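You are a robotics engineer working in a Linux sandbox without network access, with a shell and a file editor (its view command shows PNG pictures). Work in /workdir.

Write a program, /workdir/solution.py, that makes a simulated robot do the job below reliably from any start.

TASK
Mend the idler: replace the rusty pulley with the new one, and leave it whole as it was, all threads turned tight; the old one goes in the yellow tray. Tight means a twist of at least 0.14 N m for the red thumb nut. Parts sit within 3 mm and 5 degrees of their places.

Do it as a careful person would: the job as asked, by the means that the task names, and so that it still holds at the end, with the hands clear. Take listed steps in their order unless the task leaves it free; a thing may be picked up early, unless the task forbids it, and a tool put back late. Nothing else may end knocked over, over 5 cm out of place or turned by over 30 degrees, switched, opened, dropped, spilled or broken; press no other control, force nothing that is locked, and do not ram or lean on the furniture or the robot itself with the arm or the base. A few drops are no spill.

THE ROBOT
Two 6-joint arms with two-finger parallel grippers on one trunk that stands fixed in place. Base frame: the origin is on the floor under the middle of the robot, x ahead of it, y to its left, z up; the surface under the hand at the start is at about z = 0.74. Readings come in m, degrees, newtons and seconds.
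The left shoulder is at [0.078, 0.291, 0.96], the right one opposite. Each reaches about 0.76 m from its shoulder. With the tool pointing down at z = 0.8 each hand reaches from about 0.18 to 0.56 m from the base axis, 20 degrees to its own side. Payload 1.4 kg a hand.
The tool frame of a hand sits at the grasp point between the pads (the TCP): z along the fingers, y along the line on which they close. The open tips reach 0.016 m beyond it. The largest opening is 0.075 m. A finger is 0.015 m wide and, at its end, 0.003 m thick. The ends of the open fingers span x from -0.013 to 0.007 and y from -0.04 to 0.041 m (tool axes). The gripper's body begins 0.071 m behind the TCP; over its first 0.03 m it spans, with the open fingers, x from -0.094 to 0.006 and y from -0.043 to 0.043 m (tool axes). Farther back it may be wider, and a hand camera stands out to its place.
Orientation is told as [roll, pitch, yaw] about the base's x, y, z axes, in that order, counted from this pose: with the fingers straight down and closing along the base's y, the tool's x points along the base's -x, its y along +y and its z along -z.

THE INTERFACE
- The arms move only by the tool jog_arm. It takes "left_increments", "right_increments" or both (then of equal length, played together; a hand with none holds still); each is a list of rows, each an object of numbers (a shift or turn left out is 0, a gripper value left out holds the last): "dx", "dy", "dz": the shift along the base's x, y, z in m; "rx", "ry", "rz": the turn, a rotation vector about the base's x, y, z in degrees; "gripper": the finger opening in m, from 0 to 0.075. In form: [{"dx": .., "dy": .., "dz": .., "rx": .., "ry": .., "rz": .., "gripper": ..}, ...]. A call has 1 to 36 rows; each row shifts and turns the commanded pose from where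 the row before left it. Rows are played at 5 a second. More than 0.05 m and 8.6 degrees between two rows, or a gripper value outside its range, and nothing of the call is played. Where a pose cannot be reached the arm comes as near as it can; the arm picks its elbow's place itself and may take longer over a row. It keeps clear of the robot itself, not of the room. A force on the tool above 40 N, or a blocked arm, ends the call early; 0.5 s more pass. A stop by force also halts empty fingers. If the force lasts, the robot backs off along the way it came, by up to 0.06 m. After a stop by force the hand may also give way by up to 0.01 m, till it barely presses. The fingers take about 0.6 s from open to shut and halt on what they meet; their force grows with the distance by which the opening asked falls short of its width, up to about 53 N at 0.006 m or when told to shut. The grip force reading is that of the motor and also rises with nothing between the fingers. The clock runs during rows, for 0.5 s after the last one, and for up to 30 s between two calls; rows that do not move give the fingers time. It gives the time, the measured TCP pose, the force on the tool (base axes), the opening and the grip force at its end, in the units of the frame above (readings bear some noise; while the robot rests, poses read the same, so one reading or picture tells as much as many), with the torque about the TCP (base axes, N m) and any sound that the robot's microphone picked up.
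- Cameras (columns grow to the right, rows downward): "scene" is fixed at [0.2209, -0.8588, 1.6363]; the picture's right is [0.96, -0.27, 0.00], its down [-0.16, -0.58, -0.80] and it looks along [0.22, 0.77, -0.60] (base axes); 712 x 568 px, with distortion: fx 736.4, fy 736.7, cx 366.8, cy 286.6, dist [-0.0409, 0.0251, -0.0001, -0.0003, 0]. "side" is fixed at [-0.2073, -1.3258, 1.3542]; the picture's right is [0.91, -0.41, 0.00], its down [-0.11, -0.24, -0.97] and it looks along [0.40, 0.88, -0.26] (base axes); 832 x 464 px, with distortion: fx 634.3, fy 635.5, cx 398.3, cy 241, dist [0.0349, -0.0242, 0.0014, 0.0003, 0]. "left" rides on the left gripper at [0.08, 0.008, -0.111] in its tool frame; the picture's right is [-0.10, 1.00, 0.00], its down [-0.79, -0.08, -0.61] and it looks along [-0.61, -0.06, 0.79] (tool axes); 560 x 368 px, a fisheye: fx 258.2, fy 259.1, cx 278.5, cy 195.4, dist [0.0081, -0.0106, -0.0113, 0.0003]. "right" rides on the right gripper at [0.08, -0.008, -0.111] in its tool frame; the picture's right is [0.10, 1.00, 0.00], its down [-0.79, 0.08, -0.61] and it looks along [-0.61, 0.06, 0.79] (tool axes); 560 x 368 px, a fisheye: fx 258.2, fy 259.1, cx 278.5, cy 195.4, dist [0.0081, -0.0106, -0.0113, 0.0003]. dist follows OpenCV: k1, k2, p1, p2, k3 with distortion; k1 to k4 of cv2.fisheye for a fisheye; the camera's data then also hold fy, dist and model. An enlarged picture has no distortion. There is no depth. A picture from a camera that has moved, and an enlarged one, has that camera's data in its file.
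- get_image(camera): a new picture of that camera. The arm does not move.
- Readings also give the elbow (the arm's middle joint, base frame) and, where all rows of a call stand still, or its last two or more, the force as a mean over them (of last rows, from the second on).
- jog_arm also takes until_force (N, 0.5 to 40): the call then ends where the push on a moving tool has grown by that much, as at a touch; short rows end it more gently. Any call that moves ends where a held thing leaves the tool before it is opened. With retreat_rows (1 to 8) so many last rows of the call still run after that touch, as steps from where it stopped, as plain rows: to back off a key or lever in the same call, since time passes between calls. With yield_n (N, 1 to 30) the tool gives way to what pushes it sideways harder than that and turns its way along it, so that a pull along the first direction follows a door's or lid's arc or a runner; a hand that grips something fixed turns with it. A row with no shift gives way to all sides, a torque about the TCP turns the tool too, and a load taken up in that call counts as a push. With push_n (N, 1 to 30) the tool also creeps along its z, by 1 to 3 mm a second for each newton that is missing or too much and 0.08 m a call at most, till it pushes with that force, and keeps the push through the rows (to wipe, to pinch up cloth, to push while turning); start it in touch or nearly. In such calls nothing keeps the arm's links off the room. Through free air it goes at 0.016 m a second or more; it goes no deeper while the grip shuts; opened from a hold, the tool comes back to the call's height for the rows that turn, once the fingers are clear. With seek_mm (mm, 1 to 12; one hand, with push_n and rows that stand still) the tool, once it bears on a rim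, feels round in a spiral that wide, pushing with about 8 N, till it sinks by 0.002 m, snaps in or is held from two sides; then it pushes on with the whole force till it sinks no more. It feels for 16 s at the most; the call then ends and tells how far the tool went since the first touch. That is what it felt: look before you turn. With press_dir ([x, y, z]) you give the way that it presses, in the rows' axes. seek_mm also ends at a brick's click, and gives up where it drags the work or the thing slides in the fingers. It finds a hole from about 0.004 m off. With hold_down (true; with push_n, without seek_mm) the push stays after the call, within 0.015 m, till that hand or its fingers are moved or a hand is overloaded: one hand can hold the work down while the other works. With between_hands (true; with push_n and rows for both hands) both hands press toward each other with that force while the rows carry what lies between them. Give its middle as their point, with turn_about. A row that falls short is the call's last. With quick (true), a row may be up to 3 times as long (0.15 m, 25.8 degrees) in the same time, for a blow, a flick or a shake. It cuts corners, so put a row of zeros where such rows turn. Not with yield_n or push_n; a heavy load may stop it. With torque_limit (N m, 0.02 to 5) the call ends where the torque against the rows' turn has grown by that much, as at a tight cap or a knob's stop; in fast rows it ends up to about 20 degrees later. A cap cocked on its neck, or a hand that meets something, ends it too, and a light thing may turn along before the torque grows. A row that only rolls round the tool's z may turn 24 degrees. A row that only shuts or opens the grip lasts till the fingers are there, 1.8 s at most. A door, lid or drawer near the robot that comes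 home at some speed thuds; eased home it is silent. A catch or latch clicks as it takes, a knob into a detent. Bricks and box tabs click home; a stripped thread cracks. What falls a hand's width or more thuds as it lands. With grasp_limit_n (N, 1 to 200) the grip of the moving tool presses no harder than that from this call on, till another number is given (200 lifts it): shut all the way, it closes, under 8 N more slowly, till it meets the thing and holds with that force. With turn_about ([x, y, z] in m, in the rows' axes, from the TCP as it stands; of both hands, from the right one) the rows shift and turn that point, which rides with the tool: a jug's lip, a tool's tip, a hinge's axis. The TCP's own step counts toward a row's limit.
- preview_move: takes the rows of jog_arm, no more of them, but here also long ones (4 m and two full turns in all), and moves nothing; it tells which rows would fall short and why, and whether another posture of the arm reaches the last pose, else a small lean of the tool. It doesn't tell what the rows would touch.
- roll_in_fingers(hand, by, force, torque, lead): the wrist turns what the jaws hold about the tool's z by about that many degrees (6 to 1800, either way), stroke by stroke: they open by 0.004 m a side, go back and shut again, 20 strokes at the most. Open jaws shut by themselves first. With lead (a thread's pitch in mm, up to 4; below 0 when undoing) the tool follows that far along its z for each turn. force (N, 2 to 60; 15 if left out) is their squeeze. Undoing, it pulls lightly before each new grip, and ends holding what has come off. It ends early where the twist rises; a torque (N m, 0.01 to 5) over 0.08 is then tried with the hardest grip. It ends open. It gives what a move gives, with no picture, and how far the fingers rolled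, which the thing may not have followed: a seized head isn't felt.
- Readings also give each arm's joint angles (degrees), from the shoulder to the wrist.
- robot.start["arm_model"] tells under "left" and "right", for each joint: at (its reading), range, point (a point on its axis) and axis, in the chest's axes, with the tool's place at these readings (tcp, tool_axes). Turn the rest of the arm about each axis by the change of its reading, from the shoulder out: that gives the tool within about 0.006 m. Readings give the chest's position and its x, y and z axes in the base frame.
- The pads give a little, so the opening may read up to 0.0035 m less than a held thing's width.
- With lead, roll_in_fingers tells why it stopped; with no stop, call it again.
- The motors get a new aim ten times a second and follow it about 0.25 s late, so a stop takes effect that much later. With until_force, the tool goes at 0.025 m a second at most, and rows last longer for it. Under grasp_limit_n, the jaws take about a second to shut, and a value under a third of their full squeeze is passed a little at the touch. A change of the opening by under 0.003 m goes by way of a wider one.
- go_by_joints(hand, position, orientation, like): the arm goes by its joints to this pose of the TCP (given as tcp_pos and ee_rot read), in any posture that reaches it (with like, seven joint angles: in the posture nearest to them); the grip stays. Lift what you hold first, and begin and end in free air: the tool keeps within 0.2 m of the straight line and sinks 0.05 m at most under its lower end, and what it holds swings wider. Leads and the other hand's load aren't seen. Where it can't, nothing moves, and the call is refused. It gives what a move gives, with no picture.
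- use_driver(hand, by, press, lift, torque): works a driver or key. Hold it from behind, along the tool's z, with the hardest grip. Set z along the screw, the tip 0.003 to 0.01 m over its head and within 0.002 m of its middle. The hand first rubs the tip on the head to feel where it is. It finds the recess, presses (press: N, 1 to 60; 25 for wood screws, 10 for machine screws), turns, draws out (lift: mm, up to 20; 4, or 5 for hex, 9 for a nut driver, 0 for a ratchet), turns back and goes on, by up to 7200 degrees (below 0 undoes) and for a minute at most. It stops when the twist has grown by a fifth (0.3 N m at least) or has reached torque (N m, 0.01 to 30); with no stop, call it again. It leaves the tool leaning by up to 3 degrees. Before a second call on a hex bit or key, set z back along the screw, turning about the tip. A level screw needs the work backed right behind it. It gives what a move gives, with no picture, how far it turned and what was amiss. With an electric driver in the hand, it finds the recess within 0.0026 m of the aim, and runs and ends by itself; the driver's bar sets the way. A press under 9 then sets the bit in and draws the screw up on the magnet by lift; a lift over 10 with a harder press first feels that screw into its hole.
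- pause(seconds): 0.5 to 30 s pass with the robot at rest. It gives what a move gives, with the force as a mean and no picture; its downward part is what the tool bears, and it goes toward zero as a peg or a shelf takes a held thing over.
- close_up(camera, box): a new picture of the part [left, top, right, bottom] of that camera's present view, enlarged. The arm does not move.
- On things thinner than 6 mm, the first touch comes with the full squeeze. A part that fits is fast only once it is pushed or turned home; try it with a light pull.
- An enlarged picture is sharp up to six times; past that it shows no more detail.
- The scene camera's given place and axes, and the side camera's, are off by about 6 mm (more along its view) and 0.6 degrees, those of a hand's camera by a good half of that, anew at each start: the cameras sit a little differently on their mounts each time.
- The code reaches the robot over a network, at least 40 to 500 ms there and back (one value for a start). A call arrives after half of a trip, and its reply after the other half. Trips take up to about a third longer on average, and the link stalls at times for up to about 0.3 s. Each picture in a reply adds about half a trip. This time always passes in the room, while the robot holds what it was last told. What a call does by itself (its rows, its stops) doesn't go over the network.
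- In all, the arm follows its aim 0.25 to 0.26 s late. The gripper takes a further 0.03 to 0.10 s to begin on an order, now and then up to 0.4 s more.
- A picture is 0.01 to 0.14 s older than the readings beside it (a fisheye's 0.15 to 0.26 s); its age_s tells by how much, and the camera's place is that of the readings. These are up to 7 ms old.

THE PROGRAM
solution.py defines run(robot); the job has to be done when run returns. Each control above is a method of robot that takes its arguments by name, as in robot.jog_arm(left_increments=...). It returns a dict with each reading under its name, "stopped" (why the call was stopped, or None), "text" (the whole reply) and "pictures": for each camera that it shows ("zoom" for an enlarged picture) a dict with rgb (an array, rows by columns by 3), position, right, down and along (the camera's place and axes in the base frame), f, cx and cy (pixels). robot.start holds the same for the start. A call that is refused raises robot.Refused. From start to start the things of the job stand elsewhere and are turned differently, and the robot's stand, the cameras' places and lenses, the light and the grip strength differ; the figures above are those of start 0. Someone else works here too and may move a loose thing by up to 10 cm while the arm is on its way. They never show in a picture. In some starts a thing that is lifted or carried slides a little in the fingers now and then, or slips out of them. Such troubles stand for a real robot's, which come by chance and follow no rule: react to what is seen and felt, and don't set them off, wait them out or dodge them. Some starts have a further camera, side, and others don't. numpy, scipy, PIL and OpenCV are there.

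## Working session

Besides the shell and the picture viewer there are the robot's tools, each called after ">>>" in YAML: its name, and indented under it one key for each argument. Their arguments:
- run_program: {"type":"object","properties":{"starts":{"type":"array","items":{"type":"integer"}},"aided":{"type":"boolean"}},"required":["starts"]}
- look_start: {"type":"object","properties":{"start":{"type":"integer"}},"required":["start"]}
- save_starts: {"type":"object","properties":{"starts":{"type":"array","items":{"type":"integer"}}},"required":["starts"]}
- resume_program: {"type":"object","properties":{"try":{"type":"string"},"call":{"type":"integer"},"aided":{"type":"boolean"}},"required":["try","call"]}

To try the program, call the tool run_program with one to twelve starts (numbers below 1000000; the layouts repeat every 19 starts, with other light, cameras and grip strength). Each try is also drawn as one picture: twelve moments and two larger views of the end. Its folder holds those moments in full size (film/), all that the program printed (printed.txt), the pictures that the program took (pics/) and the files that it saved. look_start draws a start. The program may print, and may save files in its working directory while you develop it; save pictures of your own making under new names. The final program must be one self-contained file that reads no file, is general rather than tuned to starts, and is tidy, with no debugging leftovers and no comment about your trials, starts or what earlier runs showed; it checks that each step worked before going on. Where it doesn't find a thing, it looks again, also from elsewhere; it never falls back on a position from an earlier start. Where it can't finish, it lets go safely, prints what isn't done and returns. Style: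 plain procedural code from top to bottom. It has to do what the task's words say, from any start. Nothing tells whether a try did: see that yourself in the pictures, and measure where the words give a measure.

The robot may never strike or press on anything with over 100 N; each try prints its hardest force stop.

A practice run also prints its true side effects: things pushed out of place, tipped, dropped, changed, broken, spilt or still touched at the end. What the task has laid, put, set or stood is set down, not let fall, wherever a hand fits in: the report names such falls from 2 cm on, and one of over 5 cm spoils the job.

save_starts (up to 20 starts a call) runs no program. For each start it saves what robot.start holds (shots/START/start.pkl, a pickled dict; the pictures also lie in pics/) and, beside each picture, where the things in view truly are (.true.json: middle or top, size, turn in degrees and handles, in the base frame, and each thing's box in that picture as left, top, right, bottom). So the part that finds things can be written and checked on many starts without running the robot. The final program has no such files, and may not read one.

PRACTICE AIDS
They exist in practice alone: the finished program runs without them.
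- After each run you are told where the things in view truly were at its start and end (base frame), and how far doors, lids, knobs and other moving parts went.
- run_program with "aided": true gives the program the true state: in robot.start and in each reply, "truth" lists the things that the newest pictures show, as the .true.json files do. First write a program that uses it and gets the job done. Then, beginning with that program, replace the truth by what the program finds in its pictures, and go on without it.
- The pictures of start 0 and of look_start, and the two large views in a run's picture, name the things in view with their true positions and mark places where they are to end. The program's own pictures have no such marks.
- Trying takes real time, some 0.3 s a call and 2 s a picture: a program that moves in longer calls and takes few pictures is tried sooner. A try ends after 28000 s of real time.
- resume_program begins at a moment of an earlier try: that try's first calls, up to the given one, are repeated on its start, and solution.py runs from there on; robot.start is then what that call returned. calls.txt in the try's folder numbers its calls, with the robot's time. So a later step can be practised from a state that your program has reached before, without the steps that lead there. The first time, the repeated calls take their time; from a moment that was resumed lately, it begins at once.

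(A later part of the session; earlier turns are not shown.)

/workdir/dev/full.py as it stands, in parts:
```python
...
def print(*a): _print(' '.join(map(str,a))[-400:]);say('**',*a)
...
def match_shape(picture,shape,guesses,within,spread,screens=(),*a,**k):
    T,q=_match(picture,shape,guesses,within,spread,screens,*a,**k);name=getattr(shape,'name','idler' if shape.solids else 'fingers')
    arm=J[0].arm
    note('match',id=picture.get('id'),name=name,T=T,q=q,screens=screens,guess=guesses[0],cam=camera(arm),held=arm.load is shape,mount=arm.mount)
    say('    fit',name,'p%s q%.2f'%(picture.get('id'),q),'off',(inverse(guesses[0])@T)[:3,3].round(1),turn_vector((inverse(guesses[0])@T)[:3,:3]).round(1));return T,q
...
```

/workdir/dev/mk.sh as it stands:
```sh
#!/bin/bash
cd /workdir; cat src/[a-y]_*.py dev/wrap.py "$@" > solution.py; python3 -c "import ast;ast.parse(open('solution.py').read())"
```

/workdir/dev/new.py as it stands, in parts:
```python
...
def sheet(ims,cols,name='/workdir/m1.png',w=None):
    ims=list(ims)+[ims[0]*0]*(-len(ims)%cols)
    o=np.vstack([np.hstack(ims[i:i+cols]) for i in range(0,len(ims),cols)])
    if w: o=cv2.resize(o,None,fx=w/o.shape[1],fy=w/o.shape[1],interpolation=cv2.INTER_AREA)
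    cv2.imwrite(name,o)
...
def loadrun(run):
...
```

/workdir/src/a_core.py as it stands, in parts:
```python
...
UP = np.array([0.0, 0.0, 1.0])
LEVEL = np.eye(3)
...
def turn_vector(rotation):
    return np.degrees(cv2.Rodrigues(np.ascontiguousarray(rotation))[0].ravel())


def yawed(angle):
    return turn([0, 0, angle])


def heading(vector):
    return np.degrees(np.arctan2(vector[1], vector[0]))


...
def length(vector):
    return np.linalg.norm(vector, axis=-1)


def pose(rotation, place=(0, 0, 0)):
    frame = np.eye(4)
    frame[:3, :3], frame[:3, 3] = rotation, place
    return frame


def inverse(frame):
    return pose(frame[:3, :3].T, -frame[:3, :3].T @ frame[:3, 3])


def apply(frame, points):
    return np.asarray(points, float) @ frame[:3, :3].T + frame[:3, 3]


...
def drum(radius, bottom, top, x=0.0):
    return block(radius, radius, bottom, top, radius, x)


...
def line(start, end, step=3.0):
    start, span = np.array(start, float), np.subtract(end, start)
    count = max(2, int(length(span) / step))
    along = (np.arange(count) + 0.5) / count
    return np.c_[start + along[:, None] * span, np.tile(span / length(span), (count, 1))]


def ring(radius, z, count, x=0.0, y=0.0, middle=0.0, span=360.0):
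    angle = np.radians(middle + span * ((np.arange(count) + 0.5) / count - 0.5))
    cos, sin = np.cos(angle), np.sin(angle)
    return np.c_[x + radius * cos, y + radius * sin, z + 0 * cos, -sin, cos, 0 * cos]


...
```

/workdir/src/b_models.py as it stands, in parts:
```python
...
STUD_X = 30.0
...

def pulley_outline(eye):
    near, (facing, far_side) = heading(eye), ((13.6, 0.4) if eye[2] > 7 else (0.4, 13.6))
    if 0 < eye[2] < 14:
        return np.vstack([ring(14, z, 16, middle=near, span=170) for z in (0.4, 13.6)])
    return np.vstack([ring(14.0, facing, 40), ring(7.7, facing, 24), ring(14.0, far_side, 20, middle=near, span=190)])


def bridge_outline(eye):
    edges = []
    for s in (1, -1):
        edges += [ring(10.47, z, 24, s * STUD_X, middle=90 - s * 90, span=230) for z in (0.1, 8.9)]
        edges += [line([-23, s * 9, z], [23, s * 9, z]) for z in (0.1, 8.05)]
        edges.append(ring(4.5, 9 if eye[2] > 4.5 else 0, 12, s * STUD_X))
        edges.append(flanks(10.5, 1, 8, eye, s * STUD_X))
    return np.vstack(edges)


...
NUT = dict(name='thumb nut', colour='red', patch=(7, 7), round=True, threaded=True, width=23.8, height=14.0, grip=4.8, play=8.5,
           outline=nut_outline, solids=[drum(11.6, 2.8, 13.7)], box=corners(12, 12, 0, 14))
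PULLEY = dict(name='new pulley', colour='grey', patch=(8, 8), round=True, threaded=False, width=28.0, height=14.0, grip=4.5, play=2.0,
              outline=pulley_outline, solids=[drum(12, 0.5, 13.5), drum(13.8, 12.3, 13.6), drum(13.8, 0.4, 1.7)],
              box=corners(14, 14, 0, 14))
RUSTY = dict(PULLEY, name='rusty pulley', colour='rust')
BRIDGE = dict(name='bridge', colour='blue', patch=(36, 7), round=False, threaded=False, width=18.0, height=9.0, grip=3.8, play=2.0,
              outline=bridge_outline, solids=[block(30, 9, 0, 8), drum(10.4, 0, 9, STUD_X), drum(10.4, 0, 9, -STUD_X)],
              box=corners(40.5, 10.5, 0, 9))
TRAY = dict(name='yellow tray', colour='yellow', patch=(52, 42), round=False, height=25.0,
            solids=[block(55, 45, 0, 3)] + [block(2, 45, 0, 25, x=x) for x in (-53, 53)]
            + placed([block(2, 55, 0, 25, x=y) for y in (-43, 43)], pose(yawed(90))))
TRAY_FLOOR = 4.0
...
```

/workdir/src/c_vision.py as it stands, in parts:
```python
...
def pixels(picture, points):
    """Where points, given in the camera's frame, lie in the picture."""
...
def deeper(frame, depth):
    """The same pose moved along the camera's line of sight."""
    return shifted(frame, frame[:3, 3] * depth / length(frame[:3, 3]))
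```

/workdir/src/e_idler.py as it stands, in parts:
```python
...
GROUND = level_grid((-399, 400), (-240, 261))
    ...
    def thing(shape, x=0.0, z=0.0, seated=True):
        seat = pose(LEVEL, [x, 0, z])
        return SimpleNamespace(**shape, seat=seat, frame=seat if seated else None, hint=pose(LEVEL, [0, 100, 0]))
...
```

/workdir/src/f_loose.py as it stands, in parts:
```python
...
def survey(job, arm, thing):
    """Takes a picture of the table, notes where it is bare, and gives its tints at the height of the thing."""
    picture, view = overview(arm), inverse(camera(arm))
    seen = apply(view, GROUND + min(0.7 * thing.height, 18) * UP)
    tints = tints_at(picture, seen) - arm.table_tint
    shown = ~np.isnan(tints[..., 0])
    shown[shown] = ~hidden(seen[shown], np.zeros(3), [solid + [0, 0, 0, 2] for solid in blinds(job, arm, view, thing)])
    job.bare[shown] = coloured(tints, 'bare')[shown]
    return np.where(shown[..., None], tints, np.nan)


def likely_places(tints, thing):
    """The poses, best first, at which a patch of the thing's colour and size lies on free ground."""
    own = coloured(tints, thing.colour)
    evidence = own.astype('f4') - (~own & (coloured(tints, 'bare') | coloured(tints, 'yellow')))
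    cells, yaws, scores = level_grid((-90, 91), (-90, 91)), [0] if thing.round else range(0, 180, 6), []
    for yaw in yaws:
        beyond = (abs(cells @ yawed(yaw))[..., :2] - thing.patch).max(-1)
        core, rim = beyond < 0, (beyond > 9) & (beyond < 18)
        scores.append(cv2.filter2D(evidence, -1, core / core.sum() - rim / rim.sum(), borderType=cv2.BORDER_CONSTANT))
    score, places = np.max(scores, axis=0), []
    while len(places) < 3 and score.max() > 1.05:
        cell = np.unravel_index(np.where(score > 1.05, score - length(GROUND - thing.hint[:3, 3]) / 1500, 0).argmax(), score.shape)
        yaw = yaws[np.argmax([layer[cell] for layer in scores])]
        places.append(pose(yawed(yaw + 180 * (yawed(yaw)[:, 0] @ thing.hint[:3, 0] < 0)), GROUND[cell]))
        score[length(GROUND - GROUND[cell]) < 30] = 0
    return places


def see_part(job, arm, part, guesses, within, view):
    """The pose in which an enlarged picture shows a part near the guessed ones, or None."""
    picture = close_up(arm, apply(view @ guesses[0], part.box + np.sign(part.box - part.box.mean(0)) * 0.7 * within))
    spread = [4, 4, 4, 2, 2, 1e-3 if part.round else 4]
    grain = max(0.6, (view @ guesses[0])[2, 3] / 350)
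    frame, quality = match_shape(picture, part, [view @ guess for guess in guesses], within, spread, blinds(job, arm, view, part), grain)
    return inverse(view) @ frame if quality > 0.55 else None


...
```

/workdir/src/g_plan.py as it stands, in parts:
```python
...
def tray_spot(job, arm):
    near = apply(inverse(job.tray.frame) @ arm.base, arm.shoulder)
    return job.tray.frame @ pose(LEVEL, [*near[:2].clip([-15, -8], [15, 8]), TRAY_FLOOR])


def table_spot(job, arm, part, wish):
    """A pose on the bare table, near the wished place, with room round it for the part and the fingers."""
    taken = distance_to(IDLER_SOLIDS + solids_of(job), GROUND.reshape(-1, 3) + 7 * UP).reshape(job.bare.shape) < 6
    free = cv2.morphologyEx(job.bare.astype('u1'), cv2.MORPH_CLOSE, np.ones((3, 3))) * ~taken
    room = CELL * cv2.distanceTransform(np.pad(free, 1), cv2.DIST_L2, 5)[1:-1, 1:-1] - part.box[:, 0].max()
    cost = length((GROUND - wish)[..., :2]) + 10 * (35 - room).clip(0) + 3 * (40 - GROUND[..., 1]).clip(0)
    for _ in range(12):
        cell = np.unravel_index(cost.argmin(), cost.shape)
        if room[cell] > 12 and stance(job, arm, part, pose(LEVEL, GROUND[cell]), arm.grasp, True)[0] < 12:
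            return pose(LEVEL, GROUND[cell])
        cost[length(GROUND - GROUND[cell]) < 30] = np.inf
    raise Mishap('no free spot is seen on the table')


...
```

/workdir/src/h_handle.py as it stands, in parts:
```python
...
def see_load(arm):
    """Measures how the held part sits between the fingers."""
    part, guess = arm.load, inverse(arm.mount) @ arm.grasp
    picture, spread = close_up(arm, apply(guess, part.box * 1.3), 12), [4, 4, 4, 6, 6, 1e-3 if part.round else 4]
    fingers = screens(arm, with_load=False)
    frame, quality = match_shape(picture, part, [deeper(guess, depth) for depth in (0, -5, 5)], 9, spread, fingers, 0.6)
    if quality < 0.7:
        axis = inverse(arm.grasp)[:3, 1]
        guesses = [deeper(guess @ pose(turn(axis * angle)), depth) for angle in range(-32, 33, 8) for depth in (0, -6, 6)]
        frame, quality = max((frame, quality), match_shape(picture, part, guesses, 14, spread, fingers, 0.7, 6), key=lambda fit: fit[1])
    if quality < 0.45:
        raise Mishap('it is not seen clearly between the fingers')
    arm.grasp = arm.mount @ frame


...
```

View /workdir/m1.png

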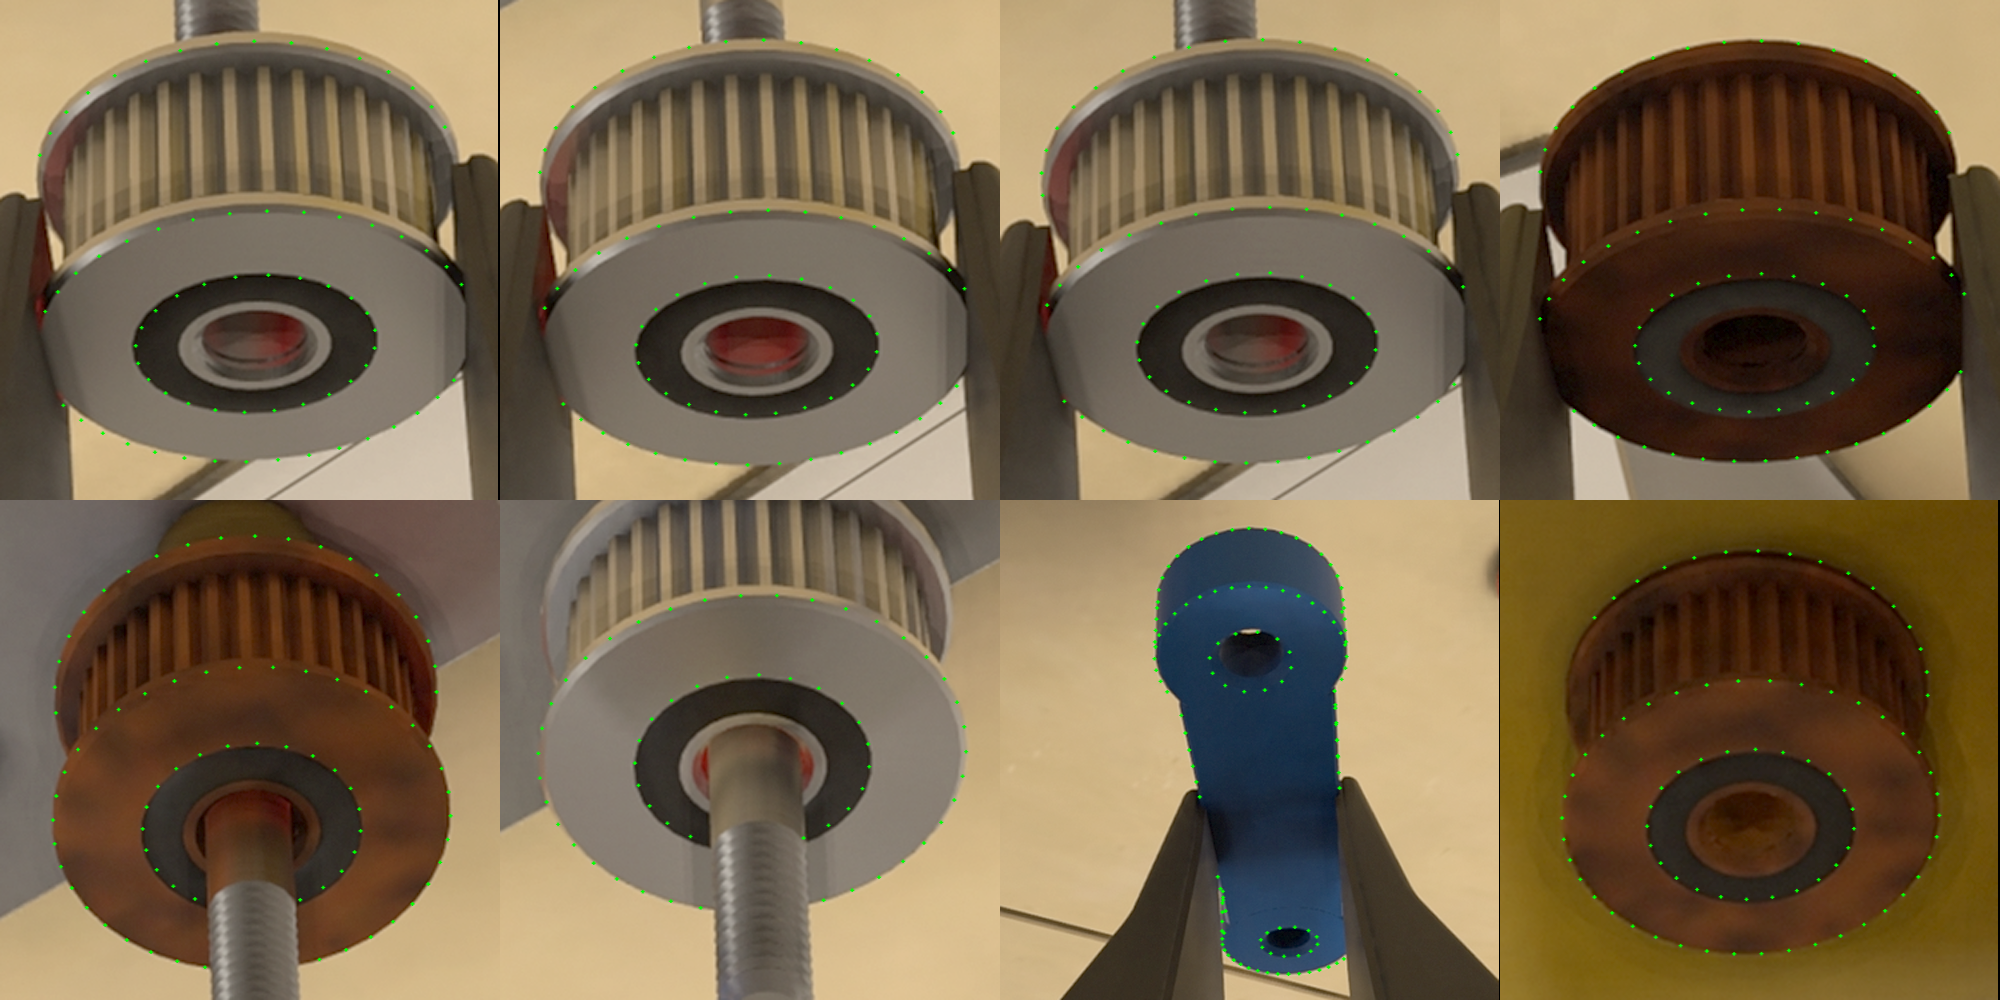

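View /workdir/m2.png

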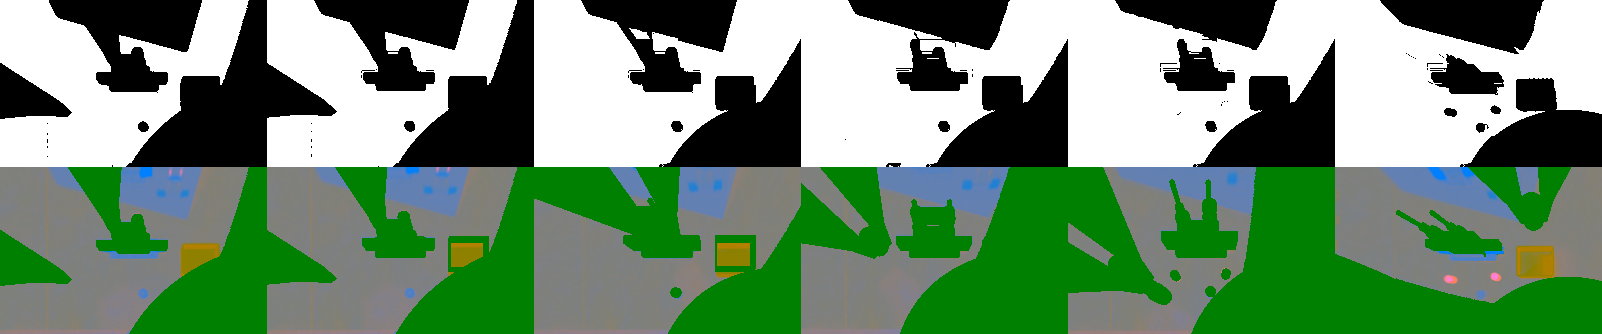

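```bash
cd /workdir; cat > dev/h8.py <<'EOF'
exec(open('/workdir/dev/new.py').read())
L,P=loadrun(15);M={e['id']:e for e in L if e['kind']=='match'}
ims=[]
for i in (76,36):
    T=M[i-1]['T']@pose(LEVEL,[30,0,60]);p=P[i];eye=inverse(T)[:3,3];h=heading(eye);print('elev',np.degrees(np.arctan2(eye[2]-14,length(eye[:2]))),length(eye))
    a=np.radians(h+np.linspace(-180,180,900));r=np.arange(2,16,.03)
    g=np.dstack([r[:,None]*np.cos(a),r[:,None]*np.sin(a),14+0*r[:,None]*a])
    im=cv2.remap(p['rgb'][...,::-1].copy(),pixels(p,apply(T,g)).astype('f4'),None,cv2.INTER_CUBIC);im=(255*(im/255)**.6).astype('u1')
    for k in range(3,16): cv2.line(im,(0,int((k-2)/.03)),(15,int((k-2)/.03)),(0,255,0));cv2.line(im,(440,int((k-2)/.03)),(460,int((k-2)/.03)),(0,255,0));cv2.line(im,(215,int((k-2)/.03)),(235,int((k-2)/.03)),(0,255,0));cv2.line(im,(665,int((k-2)/.03)),(685,int((k-2)/.03)),(0,255,0))
    ims.append(im)
sheet(ims,1)
EOF
python3 dev/h8.py
```

```text
elev 45.2506492586595 175.32611298808231
elev 46.88607909522073 180.44417578631976
```

View /workdir/m1.png

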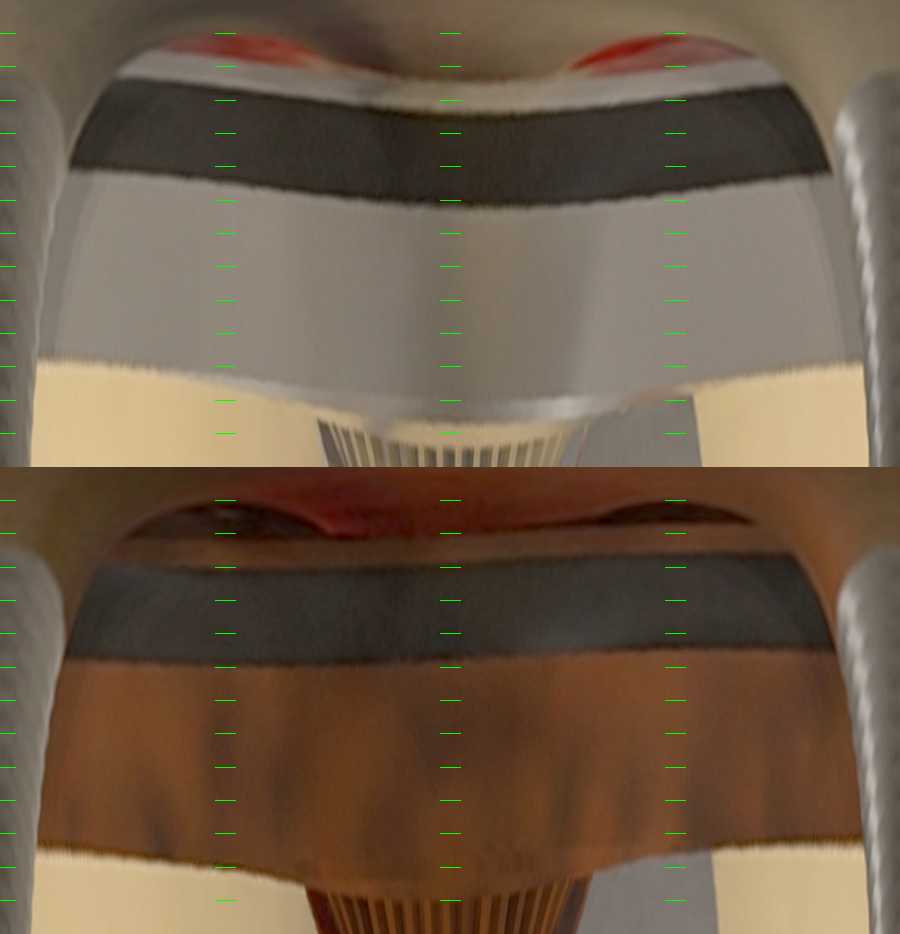

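```bash
cd /workdir; python3 - <<'EOF'
p='src/a_core.py';s=open(p).read()
s=s.rstrip('\n')+'''


def rounded_rim(edges, radius, eye):
    """The silhouette of a rim that is rounded about these points of a ring."""
    normals = np.cross(edges[:, 3:], eye - edges[:, :3])
    normals *= (radius * np.sign((normals * edges[:, :3])[:, :2].sum(1)) / length(normals))[:, None]
    return edges + np.c_[normals, 0 * normals]


'''
open(p,'w').write(s)
p='src/b_models.py';s=open(p).read()
a=s.index('def pulley_outline');b=s.index('def bridge_outline')
s=s[:a]+'''def pulley_outline(eye):
    near, side = heading(eye), np.sign(eye[2] - 7)
    return np.vstack([ring(7.65, 7 + 7 * side, 24), ring(4.85, 7 + 7 * side, 16),
                      rounded_rim(ring(13.25, 7 + 6.3 * side, 28, middle=near + 180, span=220), 0.7, eye),
                      rounded_rim(ring(13.25, 7 - 6.3 * side, 20, middle=near, span=190), 0.7, eye)])


'''+s[b:]
s=s.replace("        edges.append(ring(4.5, 9 if eye[2] > 4.5 else 0, 12, s * STUD_X))","        edges.append(ring(3.5, 8 if eye[2] > 4.5 else 1, 10, s * STUD_X, middle=heading(eye - [s * STUD_X, 0, 0]) + 180, span=220))")
s=s.replace("drum(13.8, 12.3, 13.6), drum(13.8, 0.4, 1.7)","drum(13.5, 12.3, 13.9), drum(13.5, 0.1, 1.7)")
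open(p,'w').write(s)
p='src/f_loose.py';s=open(p).read()
s=s.replace("GROUND + min(0.7 * thing.height, 18) * UP","GROUND + min(0.7 * thing.height, 12) * UP")
a=s.index("        scores.append(");b=s.index("def see_part")
s=s[:a]+'''        kernel = cv2.GaussianBlur(core / core.sum() - rim / rim.sum(), (0, 0), 0.5 + min(thing.patch) / 20)
        scores.append(cv2.filter2D(evidence, -1, kernel, borderType=cv2.BORDER_CONSTANT))
    score, places = np.max(scores, axis=0), []
    while len(places) < 4 and score.max() > 1.05:
        cell = np.unravel_index(score.argmax(), score.shape)
        yaw = yaws[np.argmax([layer[cell] for layer in scores])]
        place = pose(yawed(yaw + 180 * (yawed(yaw)[:, 0] @ thing.hint[:3, 0] < 0)), GROUND[cell])
        places.append((length((place - thing.hint)[:2, 3]) / 1500 - score[cell], place))
        score[length(GROUND - GROUND[cell]) < 22 + max(thing.patch)] = 0
    return [place for _, place in sorted(places, key=lambda entry: entry[0])]


'''+s[b:]
open(p,'w').write(s)
p='src/g_plan.py';s=open(p).read()
s=s.replace('''    near = apply(inverse(job.tray.frame) @ arm.base, arm.shoulder)
    return job.tray.frame @ pose(LEVEL, [*near[:2].clip([-15, -8], [15, 8]), TRAY_FLOOR])''','''    """A pose in the middle of the tray, or on its near side if it is far off."""
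    shoulder = apply(inverse(job.tray.frame) @ arm.base, arm.shoulder)[:2]
    return job.tray.frame @ pose(LEVEL, [*shoulder.clip([-15, -8], [15, 8]) * (length(shoulder) > 560), TRAY_FLOOR])''')
s=s.replace("3 * (40 - GROUND[..., 1]).clip(0)","3 * (abs(GROUND[..., 1] - 90) - 55).clip(0)")
open(p,'w').write(s)
EOF
cat > dev/h9.py <<'EOF'
exec(open('/workdir/dev/new.py').read())
L,P=loadrun(15);S={s['name']:SimpleNamespace(**s) for s in (NUT,PULLEY,RUSTY,BRIDGE)};done=set()
for e in L:
    if e['kind']=='match' and e['name'] in('new pulley','rusty pulley','bridge') and e['id'] not in done and e['id'] not in (48,50,52,54,56,65,67,69,71):
        done.add(e['id']);sh=S[e['name']];o=[]
        for d in (0,3,-3):
            T,q=match_shape(P[e['id']],sh,[deeper(e['T'],d)],9,[4,4,4,6,6,1e-3 if sh.round else 4],e['screens'],0.6);o.append((round(q,2),(inverse(e['T'])@T)[:3,3].round(1)))
        print(e['id'],e['name'],e['held'],round(e['q'],2),*['%s %s'%x for x in o],turn_vector((inverse(e['T'])@T)[:3,:3]).round(1))
for e in L:
    if e['kind']=='survey' and e['name']=='yellow tray':
        print([x[:3,3] for x in likely_places(e['tints'].astype('f4'),SimpleNamespace(**TRAY,hint=np.eye(4)))])
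EOF
python3 dev/h9.py
```

```text
11 new pulley False 0.85 0.93 [0.3 0.4 2.7] 0.93 [0.3 0.4 2.5] 0.92 [0.3 0.5 2.8] [-1.7  1.1 -0. ]
31 bridge False 0.77 0.82 [ 0. -0.  0.] 0.82 [ 0. -0.  0.] 0.82 [ 0. -0.  0.] [-0.  -0.1 -0. ]
33 bridge True 0.64 0.65 [ 0.1  0.1 -0.2] 0.66 [ 0.1  0.1 -0.2] 0.67 [ 0.1  0.1 -0.1] [ 1.3  0.1 -0. ]
34 bridge False 0.83 0.87 [-0.1  0.  -0.2] 0.86 [-0.1  0.  -0.2] 0.87 [-0.  -0.  -0.1] [-0.   0.1 -0. ]
36 rusty pulley False 0.73 0.99 [0.3 0.4 0.6] 0.99 [0.3 0.4 0.6] 0.99 [0.3 0.4 0.6] [-0.4  0.   0. ]
38 rusty pulley True 0.75 0.94 [0.2 0.4 0.3] 0.92 [0.2 0.3 0.2] 0.92 [0.2 0.3 0.3] [0.2 0.2 0. ]
39 rusty pulley False 0.78 0.99 [0.2 0.4 0.4] 0.99 [0.2 0.3 0.4] 0.99 [0.3 0.4 0.4] [-0.1  0.1 -0. ]
40 new pulley False 0.82 0.85 [0.1 0.1 0.2] 0.85 [0.1 0.1 0.2] 0.85 [0.2 0.2 0.4] [-1.4  1.4  0. ]
41 new pulley True 0.71 1.0 [0.2 0.2 0.1] 1.0 [0.2 0.2 0.1] 1.0 [0.2 0.2 0.1] [0. 0. 0.]
42 new pulley True 0.71 1.0 [1.4 1.1 0.9] 0.78 [-0.9 -1.3 -1.2] 1.0 [1.4 1.1 0.9] [-1.1 -0.6  0. ]
44 new pulley True 0.71 0.97 [0.2 0.2 0.1] 0.97 [0.2 0.2 0.1] 0.97 [0.2 0.2 0.1] [ 0. -0. -0.]
46 new pulley True 0.72 0.99 [1.4 1.1 0.9] 0.99 [1.4 1.1 0.9] 0.99 [1.4 1.1 0.9] [-1.1 -0.4  0. ]
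59 new pulley True 0.68 0.99 [0.1 0.1 0. ] 0.99 [0.1 0.1 0. ] 0.99 [0.1 0.1 0. ] [0.1 0.1 0. ]
60 new pulley False 0.71 0.85 [-0.   0.1  0.1] 0.84 [-0.   0.1  0.1] 0.84 [0.1 0.1 0.2] [-0.7  1.7 -0. ]
61 new pulley False 0.74 0.82 [-0.1  0.1  0.1] 0.82 [-0.2 -0.  -0. ] 0.84 [-0.   0.1  0.1] [-0.7  1.9  0. ]
62 new pulley True 0.73 0.99 [0.2 0.2 0.1] 0.99 [0.2 0.2 0.1] 0.99 [0.2 0.2 0.1] [ 0. -0.  0.]
63 new pulley True 0.73 0.99 [0.2 0.2 0.1] 0.76 [-1.9 -1.9 -1.8] 0.99 [0.2 0.2 0.1] [ 0.1 -0.  -0. ]
73 new pulley True 0.72 1.0 [0.2 0.2 0.1] 1.0 [0.1 0.2 0.1] 1.0 [0.2 0.2 0.1] [ 0. -0. -0.]
76 new pulley False 0.66 0.97 [0.3 0.4 0.5] 0.95 [0.3 0.3 0.5] 0.97 [0.3 0.3 0.5] [-0.3  0.1 -0. ]
77 bridge False 0.73 0.77 [-0.1  0.  -0.2] 0.77 [-0.1  0.  -0.2] 0.77 [ 0.  -0.  -0.1] [-0.   0.1 -0. ]
78 bridge True 0.64 0.69 [-0.1  0.  -0.1] 0.69 [-0.1 -0.1 -0.2] 0.69 [-0.1 -0.1 -0.1] [-0.   0.   0.2]
79 bridge True 0.61 0.71 [ 0.   0.1 -0.1] 0.71 [ 0.   0.1 -0.1] 0.71 [ 0.   0.1 -0.1] [0.9 0.1 0.1]
81 bridge True 0.63 0.66 [-0.   0.  -0.2] 0.65 [-0.1  0.  -0.2] 0.68 [ 0.1  0.  -0.2] [0.8 0.2 0.1]
84 bridge False 0.77 0.83 [ 0. -0.  0.] 0.83 [ 0. -0.  0.] 0.83 [ 0. -0.  0.] [-0.1 -0.1 -0. ]
125 rusty pulley False 1.0 1.0 [-0.3 -1.  -1.4] 1.0 [-0.4 -1.2 -1.8] 1.0 [-0.2 -0.7 -1. ] [-1.2 -0.  -0. ]
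[array([195.,  27.,   0.])]
[array([201.,  42.,   0.])]
[array([201.,  45.,   0.])]
```

```bash
cd /workdir; python3 - <<'EOF'
p='src/h_handle.py';s=open(p).read()
s=s.replace("[deeper(guess, depth) for depth in (0, -5, 5)], 9, spread, fingers, 0.6)","[deeper(guess, depth) for depth in (0, -2.5, 2.5, -5, 5)], 9, spread, fingers, 0.6, 5)")
s=s.replace("    if quality < 0.7:\n        axis","    if quality < (0.8 if part.round else 0.6):\n        axis")
open(p,'w').write(s)
EOF
dev/mk.sh dev/full.py
```

```text
(no output)
```

>>> run_program:
  starts: [40,49,52,54,46,51,55,53]
  aided: true

```text
start 40: the program ran to its end; ended at 1045 s after 490 calls; force stops 0; side effects: none; picture: runs/016_start40/film.png
truly, at the start (base frame, m): pulley middle [0.388, -0.131, 0.747], turned -104.0 degrees; brass spacer middle [0.478, -0.02, 0.793], turned -90.0 degrees; pulley middle [0.478, -0.08, 0.793], turned -90.0 degrees; brass spacer middle [0.478, -0.08, 0.807], turned -90.0 degrees; idler bridge middle [0.478, -0.05, 0.819], turned -90.0 degrees; red thumb nut middle [0.478, -0.02, 0.83], turned -90.0 degrees; red thumb nut middle [0.478, -0.08, 0.83], turned -90.0 degrees; rusty pulley middle [0.478, -0.02, 0.807], turned -90.0 degrees; yellow tray top [0.438, 0.15, 0.744], turned -90.0 degrees; yellow tray middle [0.438, 0.15, 0.752], turned -90.0 degrees
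truly, at the end (base frame, m): pulley middle [0.478, -0.021, 0.807], turned -95.0 degrees; pulley middle [0.478, -0.08, 0.793], turned -90.0 degrees; brass spacer middle [0.478, -0.08, 0.807], turned -90.0 degrees; idler bridge middle [0.478, -0.05, 0.819], turned -89.0 degrees; red thumb nut middle [0.478, -0.02, 0.83], turned -54.0 degrees; red thumb nut middle [0.478, -0.08, 0.83], turned -53.0 degrees; rusty pulley middle [0.42, 0.141, 0.751], turned -88.0 degrees; yellow tray top [0.44, 0.176, 0.744], turned -97.0 degrees; yellow tray middle [0.44, 0.176, 0.752], turned -97.0 degrees
see that the rusty pulley is in the tray: something is in the way of the fingers
The idler is mended.
cpu 40 s, pics 112

start 49: the program ran to its end; ended at 892 s after 514 calls; force stops 0; side effects: none; picture: runs/016_start49/film.png
truly, at the start (base frame, m): pulley middle [0.509, -0.203, 0.747], turned 2.0 degrees; brass spacer middle [0.478, -0.02, 0.793], turned -90.0 degrees; pulley middle [0.478, -0.08, 0.793], turned -90.0 degrees; brass spacer middle [0.478, -0.08, 0.807], turned -90.0 degrees; idler bridge middle [0.478, -0.05, 0.819], turned -90.0 degrees; red thumb nut middle [0.478, -0.02, 0.83], turned -90.0 degrees; red thumb nut middle [0.478, -0.08, 0.83], turned -90.0 degrees; rusty pulley middle [0.478, -0.02, 0.807], turned -90.0 degrees; yellow tray top [0.359, -0.059, 0.744], turned 93.0 degrees; yellow tray middle [0.359, -0.059, 0.752], turned 93.0 degrees
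truly, at the end (base frame, m): pulley middle [0.478, -0.02, 0.807], turned 26.0 degrees; brass spacer middle [0.478, -0.02, 0.793], turned -90.0 degrees; pulley middle [0.478, -0.08, 0.793], turned -90.0 degrees; brass spacer middle [0.478, -0.08, 0.807], turned -90.0 degrees; idler bridge middle [0.478, -0.05, 0.819], turned -90.0 degrees; red thumb nut middle [0.478, -0.02, 0.83], turned 81.0 degrees; red thumb nut middle [0.478, -0.08, 0.83], turned 59.0 degrees; rusty pulley middle [0.364, -0.052, 0.751], turned -90.0 degrees; yellow tray top [0.359, -0.059, 0.744], turned 93.0 degrees; yellow tray middle [0.359, -0.059, 0.752], turned 93.0 degrees
The idler is mended.
cpu 30 s, pics 94

start 52: the program ran to its end; ended at 602 s after 280 calls; force stops 1, the hardest at 46 N; side effects: none; picture: runs/016_start52/film.png
truly, at the start (base frame, m): pulley middle [0.474, 0.305, 0.747], turned -103.0 degrees; brass spacer middle [0.387, 0.288, 0.793], turned -45.0 degrees; pulley middle [0.43, 0.246, 0.793], turned -45.0 degrees; brass spacer middle [0.43, 0.246, 0.807], turned -45.0 degrees; idler bridge middle [0.409, 0.267, 0.819], turned -45.0 degrees; red thumb nut middle [0.387, 0.288, 0.83], turned -45.0 degrees; red thumb nut middle [0.43, 0.246, 0.83], turned -45.0 degrees; rusty pulley middle [0.387, 0.289, 0.807], turned -45.0 degrees; yellow tray top [0.239, 0.38, 0.744], turned -45.0 degrees; yellow tray middle [0.239, 0.38, 0.752], turned -45.0 degrees; leaflet middle [0.518, 0.54, 0.873], turned -35.0 degrees
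truly, at the end (base frame, m): pulley middle [0.388, 0.288, 0.807], turned -78.0 degrees; brass spacer middle [0.388, 0.289, 0.793], turned -45.0 degrees; pulley middle [0.43, 0.246, 0.793], turned -45.0 degrees; brass spacer middle [0.43, 0.246, 0.807], turned -45.0 degrees; idler bridge middle [0.409, 0.268, 0.819], turned -45.0 degrees; red thumb nut middle [0.288, 0.258, 0.747], turned -82.0 degrees; red thumb nut middle [0.398, 0.151, 0.747], turned 67.0 degrees; rusty pulley middle [0.252, 0.378, 0.751], turned -21.0 degrees; yellow tray top [0.239, 0.38, 0.744], turned -45.0 degrees; yellow tray middle [0.239, 0.38, 0.752], turned -45.0 degrees; leaflet middle [0.518, 0.54, 0.873], turned -35.0 degrees
take the bridge off: it slipped out of the fingers
  [call 173 t432] STOP stopped in row 36 (left hand): the force on the tool passed its limit at 46 N (the readings are from after the stop); the commanded pose is now the measured one
put the new pulley on: the arm stopped: stopped in row 36 (left hand): the force on the tool passed its limit at 46 N (the readings are from after the stop); the commanded pose is now the measured one
screw the first nut tight: something is in the way of the fingers
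screw the first nut tight: something is in the way of the fingers
screw the first nut tight: something is in the way of the fingers
screw the first nut tight: something is in the way of the fingers
screw the first nut tight: something is in the way of the fingers
screw the first nut tight: something is in the way of the fingers
screw the first nut tight: something is in the way of the fingers
screw the first nut tight: something is in the way of the fingers
Stopped: the step failed again and again. Not done: screw the first nut tight, screw the second nut tight, see that the rusty pulley is in the tray.
cpu 33 s, pics 76

start 54: the program ran to its end; ended at 423 s after 196 calls; force stops 5, the hardest at 40 N; side effects: id pulley is still touched; picture: runs/016_start54/film.png
truly, at the start (base frame, m): pulley middle [0.572, -0.024, 0.747], turned 84.0 degrees; brass spacer middle [0.478, 0.08, 0.793], turned -90.0 degrees; pulley middle [0.478, 0.02, 0.793], turned -90.0 degrees; brass spacer middle [0.478, 0.02, 0.807], turned -90.0 degrees; idler bridge middle [0.478, 0.05, 0.819], turned -90.0 degrees; red thumb nut middle [0.478, 0.08, 0.83], turned -90.0 degrees; red thumb nut middle [0.478, 0.02, 0.83], turned -90.0 degrees; rusty pulley middle [0.478, 0.08, 0.807], turned -90.0 degrees; yellow tray top [0.366, 0.017, 0.744], turned -122.0 degrees; yellow tray middle [0.366, 0.017, 0.752], turned -122.0 degrees
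truly, at the end (base frame, m): pulley middle [0.442, 0.216, 0.867], turned 64.0 degrees; brass spacer middle [0.478, 0.08, 0.793], turned -90.0 degrees; pulley middle [0.477, 0.02, 0.793], turned -85.0 degrees; brass spacer middle [0.478, 0.02, 0.807], turned -86.0 degrees; idler bridge middle [0.34, -0.13, 0.745], turned -55.0 degrees; red thumb nut middle [0.396, 0.122, 0.747], turned 32.0 degrees; red thumb nut middle [0.423, -0.084, 0.747], turned 18.0 degrees; rusty pulley middle [0.371, 0.01, 0.751], turned -103.0 degrees; yellow tray top [0.367, 0.016, 0.744], turned -122.0 degrees; yellow tray middle [0.367, 0.016, 0.752], turned -122.0 degrees; leaflet middle [0.754, 0.118, 0.873], turned -82.0 degrees
  [call 187 t410] STOP stopped in row 3 (left hand): the force on the tool passed its limit at 40 N (the readings are from after the stop); the commanded pose is now the measured one
put the new pulley on: the arm stopped: stopped in row 3 (left hand): the force on the tool passed its limit at 40 N (the readings are from after the stop); the commanded pose is now the measured one
  [call 188 t412] STOP stopped in row 4 (left hand): the force on the tool passed its limit at 40 N (the readings are from after the stop); the commanded pose is now the measured one
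put the new pulley on: the arm stopped: stopped in row 4 (left hand): the force on the tool passed its limit at 40 N (the readings are from after the stop); the commanded pose is now the measured one
  [call 189 t413] STOP stopped in row 3 (left hand): the force on the tool passed its limit at 40 N (the readings are from after the stop); the commanded pose is now the measured one
put the new pulley on: the arm stopped: stopped in row 3 (left hand): the force on the tool passed its limit at 40 N (the readings are from after the stop); the commanded pose is now the measured one
  [call 190 t415] STOP stopped in row 3 (left hand): the force on the tool passed its limit at 40 N (the readings are from after the stop); the commanded pose is now the measured one
put the new pulley on: the arm stopped: stopped in row 3 (left hand): the force on the tool passed its limit at 40 N (the readings are from after the stop); the commanded pose is now the measured one
  [call 191 t416] STOP stopped in row 4 (left hand): the force on the tool passed its limit at 40 N (the readings are from after the stop); the commanded pose is now the measured one
put the new pulley on: the arm stopped: stopped in row 4 (left hand): the force on the tool passed its limit at 40 N (the readings are from after the stop); the commanded pose is now the measured one
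put the new pulley on: the hand does not fit there
put the new pulley on: no free spot is seen on the table
put the new pulley on: no free spot is seen on the table
Stopped: the step failed again and again. Not done: put the new pulley on, put the bridge on, screw the first nut tight, screw the second nut tight, see that the rusty pulley is in the tray.
clearing away: no free spot is seen on the table
clearing away: no free spot is seen on the table
clearing away: no free spot is seen on the table
cpu 23 s, pics 45

start 46: the program ran to its end; ended at 964 s after 518 calls; force stops 0; side effects: none; picture: runs/016_start46/film.png
truly, at the start (base frame, m): pulley middle [0.346, 0.126, 0.747], turned 155.0 degrees; pulley middle [0.528, 0.07, 0.793], turned -90.0 degrees; brass spacer middle [0.528, 0.07, 0.807], turned -90.0 degrees; idler bridge middle [0.528, 0.1, 0.819], turned -90.0 degrees; red thumb nut middle [0.528, 0.13, 0.83], turned -90.0 degrees; red thumb nut middle [0.528, 0.07, 0.83], turned -90.0 degrees; rusty pulley middle [0.528, 0.13, 0.807], turned -90.0 degrees; yellow tray top [0.488, 0.3, 0.744], turned -90.0 degrees; yellow tray middle [0.488, 0.3, 0.752], turned -90.0 degrees
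truly, at the end (base frame, m): pulley middle [0.528, 0.13, 0.807], turned 167.0 degrees; pulley middle [0.528, 0.07, 0.793], turned -90.0 degrees; brass spacer middle [0.528, 0.07, 0.807], turned -90.0 degrees; idler bridge middle [0.528, 0.099, 0.819], turned -90.0 degrees; red thumb nut middle [0.528, 0.13, 0.83], turned -177.0 degrees; red thumb nut middle [0.528, 0.07, 0.83], turned -11.0 degrees; rusty pulley middle [0.499, 0.3, 0.751], turned -66.0 degrees; yellow tray top [0.489, 0.3, 0.744], turned -90.0 degrees; yellow tray middle [0.489, 0.3, 0.752], turned -90.0 degrees
The idler is mended.
cpu 39 s, pics 118

start 51: the program ran to its end; ended at 930 s after 545 calls; force stops 0; side effects: none; picture: runs/016_start51/film.png
truly, at the start (base frame, m): pulley middle [0.468, -0.19, 0.747], turned -95.0 degrees; brass spacer middle [0.478, 0.03, 0.793], turned -90.0 degrees; pulley middle [0.478, -0.03, 0.793], turned -90.0 degrees; brass spacer middle [0.478, -0.03, 0.807], turned -90.0 degrees; idler bridge middle [0.478, 0.0, 0.819], turned -90.0 degrees; red thumb nut middle [0.478, 0.03, 0.83], turned -90.0 degrees; red thumb nut middle [0.478, -0.03, 0.83], turned -90.0 degrees; rusty pulley middle [0.478, 0.03, 0.807], turned -90.0 degrees; yellow tray top [0.438, 0.2, 0.744], turned -90.0 degrees; yellow tray middle [0.438, 0.2, 0.752], turned -90.0 degrees; leaflet middle [0.681, 0.023, 0.873], turned -89.0 degrees
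truly, at the end (base frame, m): pulley middle [0.478, 0.029, 0.807], turned -83.0 degrees; brass spacer middle [0.478, 0.03, 0.793], turned -90.0 degrees; pulley middle [0.478, -0.03, 0.793], turned -90.0 degrees; brass spacer middle [0.478, -0.03, 0.807], turned -90.0 degrees; idler bridge middle [0.478, 0.0, 0.819], turned -90.0 degrees; red thumb nut middle [0.478, 0.03, 0.83], turned -20.0 degrees; red thumb nut middle [0.478, -0.03, 0.83], turned -164.0 degrees; rusty pulley middle [0.448, 0.197, 0.751], turned -66.0 degrees; yellow tray top [0.439, 0.2, 0.744], turned -90.0 degrees; yellow tray middle [0.439, 0.2, 0.752], turned -90.0 degrees
  [call 101 t274] SOUND thud
take the second nut off: it is not where it should be
screw the second nut tight: it is not where it should be
screw the second nut tight: it does not come into line with the stud
The idler is mended.
cpu 48 s, pics 137

start 55: the program ran to its end; ended at 928 s after 554 calls; force stops 0; side effects: none; picture: runs/016_start55/film.png
truly, at the start (base frame, m): pulley middle [0.475, -0.287, 0.747], turned 22.0 degrees; brass spacer middle [0.478, -0.07, 0.793], turned -90.0 degrees; pulley middle [0.478, -0.13, 0.793], turned -90.0 degrees; brass spacer middle [0.478, -0.13, 0.807], turned -90.0 degrees; idler bridge middle [0.478, -0.1, 0.819], turned -90.0 degrees; red thumb nut middle [0.478, -0.07, 0.83], turned -90.0 degrees; red thumb nut middle [0.478, -0.13, 0.83], turned -90.0 degrees; rusty pulley middle [0.478, -0.07, 0.807], turned -90.0 degrees; yellow tray top [0.438, 0.1, 0.744], turned -90.0 degrees; yellow tray middle [0.438, 0.1, 0.752], turned -90.0 degrees
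truly, at the end (base frame, m): pulley middle [0.478, -0.07, 0.807], turned 46.0 degrees; brass spacer middle [0.478, -0.07, 0.793], turned -90.0 degrees; pulley middle [0.478, -0.13, 0.793], turned -90.0 degrees; brass spacer middle [0.478, -0.13, 0.807], turned -90.0 degrees; idler bridge middle [0.478, -0.1, 0.819], turned -90.0 degrees; red thumb nut middle [0.478, -0.07, 0.83], turned -89.0 degrees; red thumb nut middle [0.478, -0.13, 0.83], turned -54.0 degrees; rusty pulley middle [0.446, 0.09, 0.751], turned -71.0 degrees; yellow tray top [0.438, 0.1, 0.744], turned -90.0 degrees; yellow tray middle [0.438, 0.1, 0.752], turned -90.0 degrees
put the bridge on: it does not come into line with the stud
screw the first nut tight: it is not where it should be
The idler is mended.
cpu 43 s, pics 134

start 53: the program ran to its end; ended at 861 s after 536 calls; force stops 0; side effects: none; picture: runs/016_start53/film.png
truly, at the start (base frame, m): pulley middle [0.516, 0.092, 0.747], turned 5.0 degrees; brass spacer middle [0.478, -0.02, 0.793], turned -90.0 degrees; pulley middle [0.478, -0.08, 0.793], turned -90.0 degrees; brass spacer middle [0.478, -0.08, 0.807], turned -90.0 degrees; idler bridge middle [0.478, -0.05, 0.819], turned -90.0 degrees; red thumb nut middle [0.478, -0.02, 0.83], turned -90.0 degrees; red thumb nut middle [0.478, -0.08, 0.83], turned -90.0 degrees; rusty pulley middle [0.478, -0.02, 0.807], turned -90.0 degrees; yellow tray top [0.438, 0.15, 0.744], turned -90.0 degrees; yellow tray middle [0.438, 0.15, 0.752], turned -90.0 degrees
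truly, at the end (base frame, m): pulley middle [0.479, -0.02, 0.807], turned 6.0 degrees; pulley middle [0.478, -0.08, 0.793], turned -90.0 degrees; brass spacer middle [0.478, -0.08, 0.807], turned -90.0 degrees; idler bridge middle [0.478, -0.051, 0.819], turned -90.0 degrees; red thumb nut middle [0.478, -0.02, 0.83], turned 89.0 degrees; red thumb nut middle [0.478, -0.08, 0.83], turned -76.0 degrees; rusty pulley middle [0.418, 0.118, 0.751], turned -87.0 degrees; yellow tray top [0.434, 0.146, 0.744], turned -86.0 degrees; yellow tray middle [0.434, 0.146, 0.752], turned -86.0 degrees
The idler is mended.
cpu 40 s, pics 106
```

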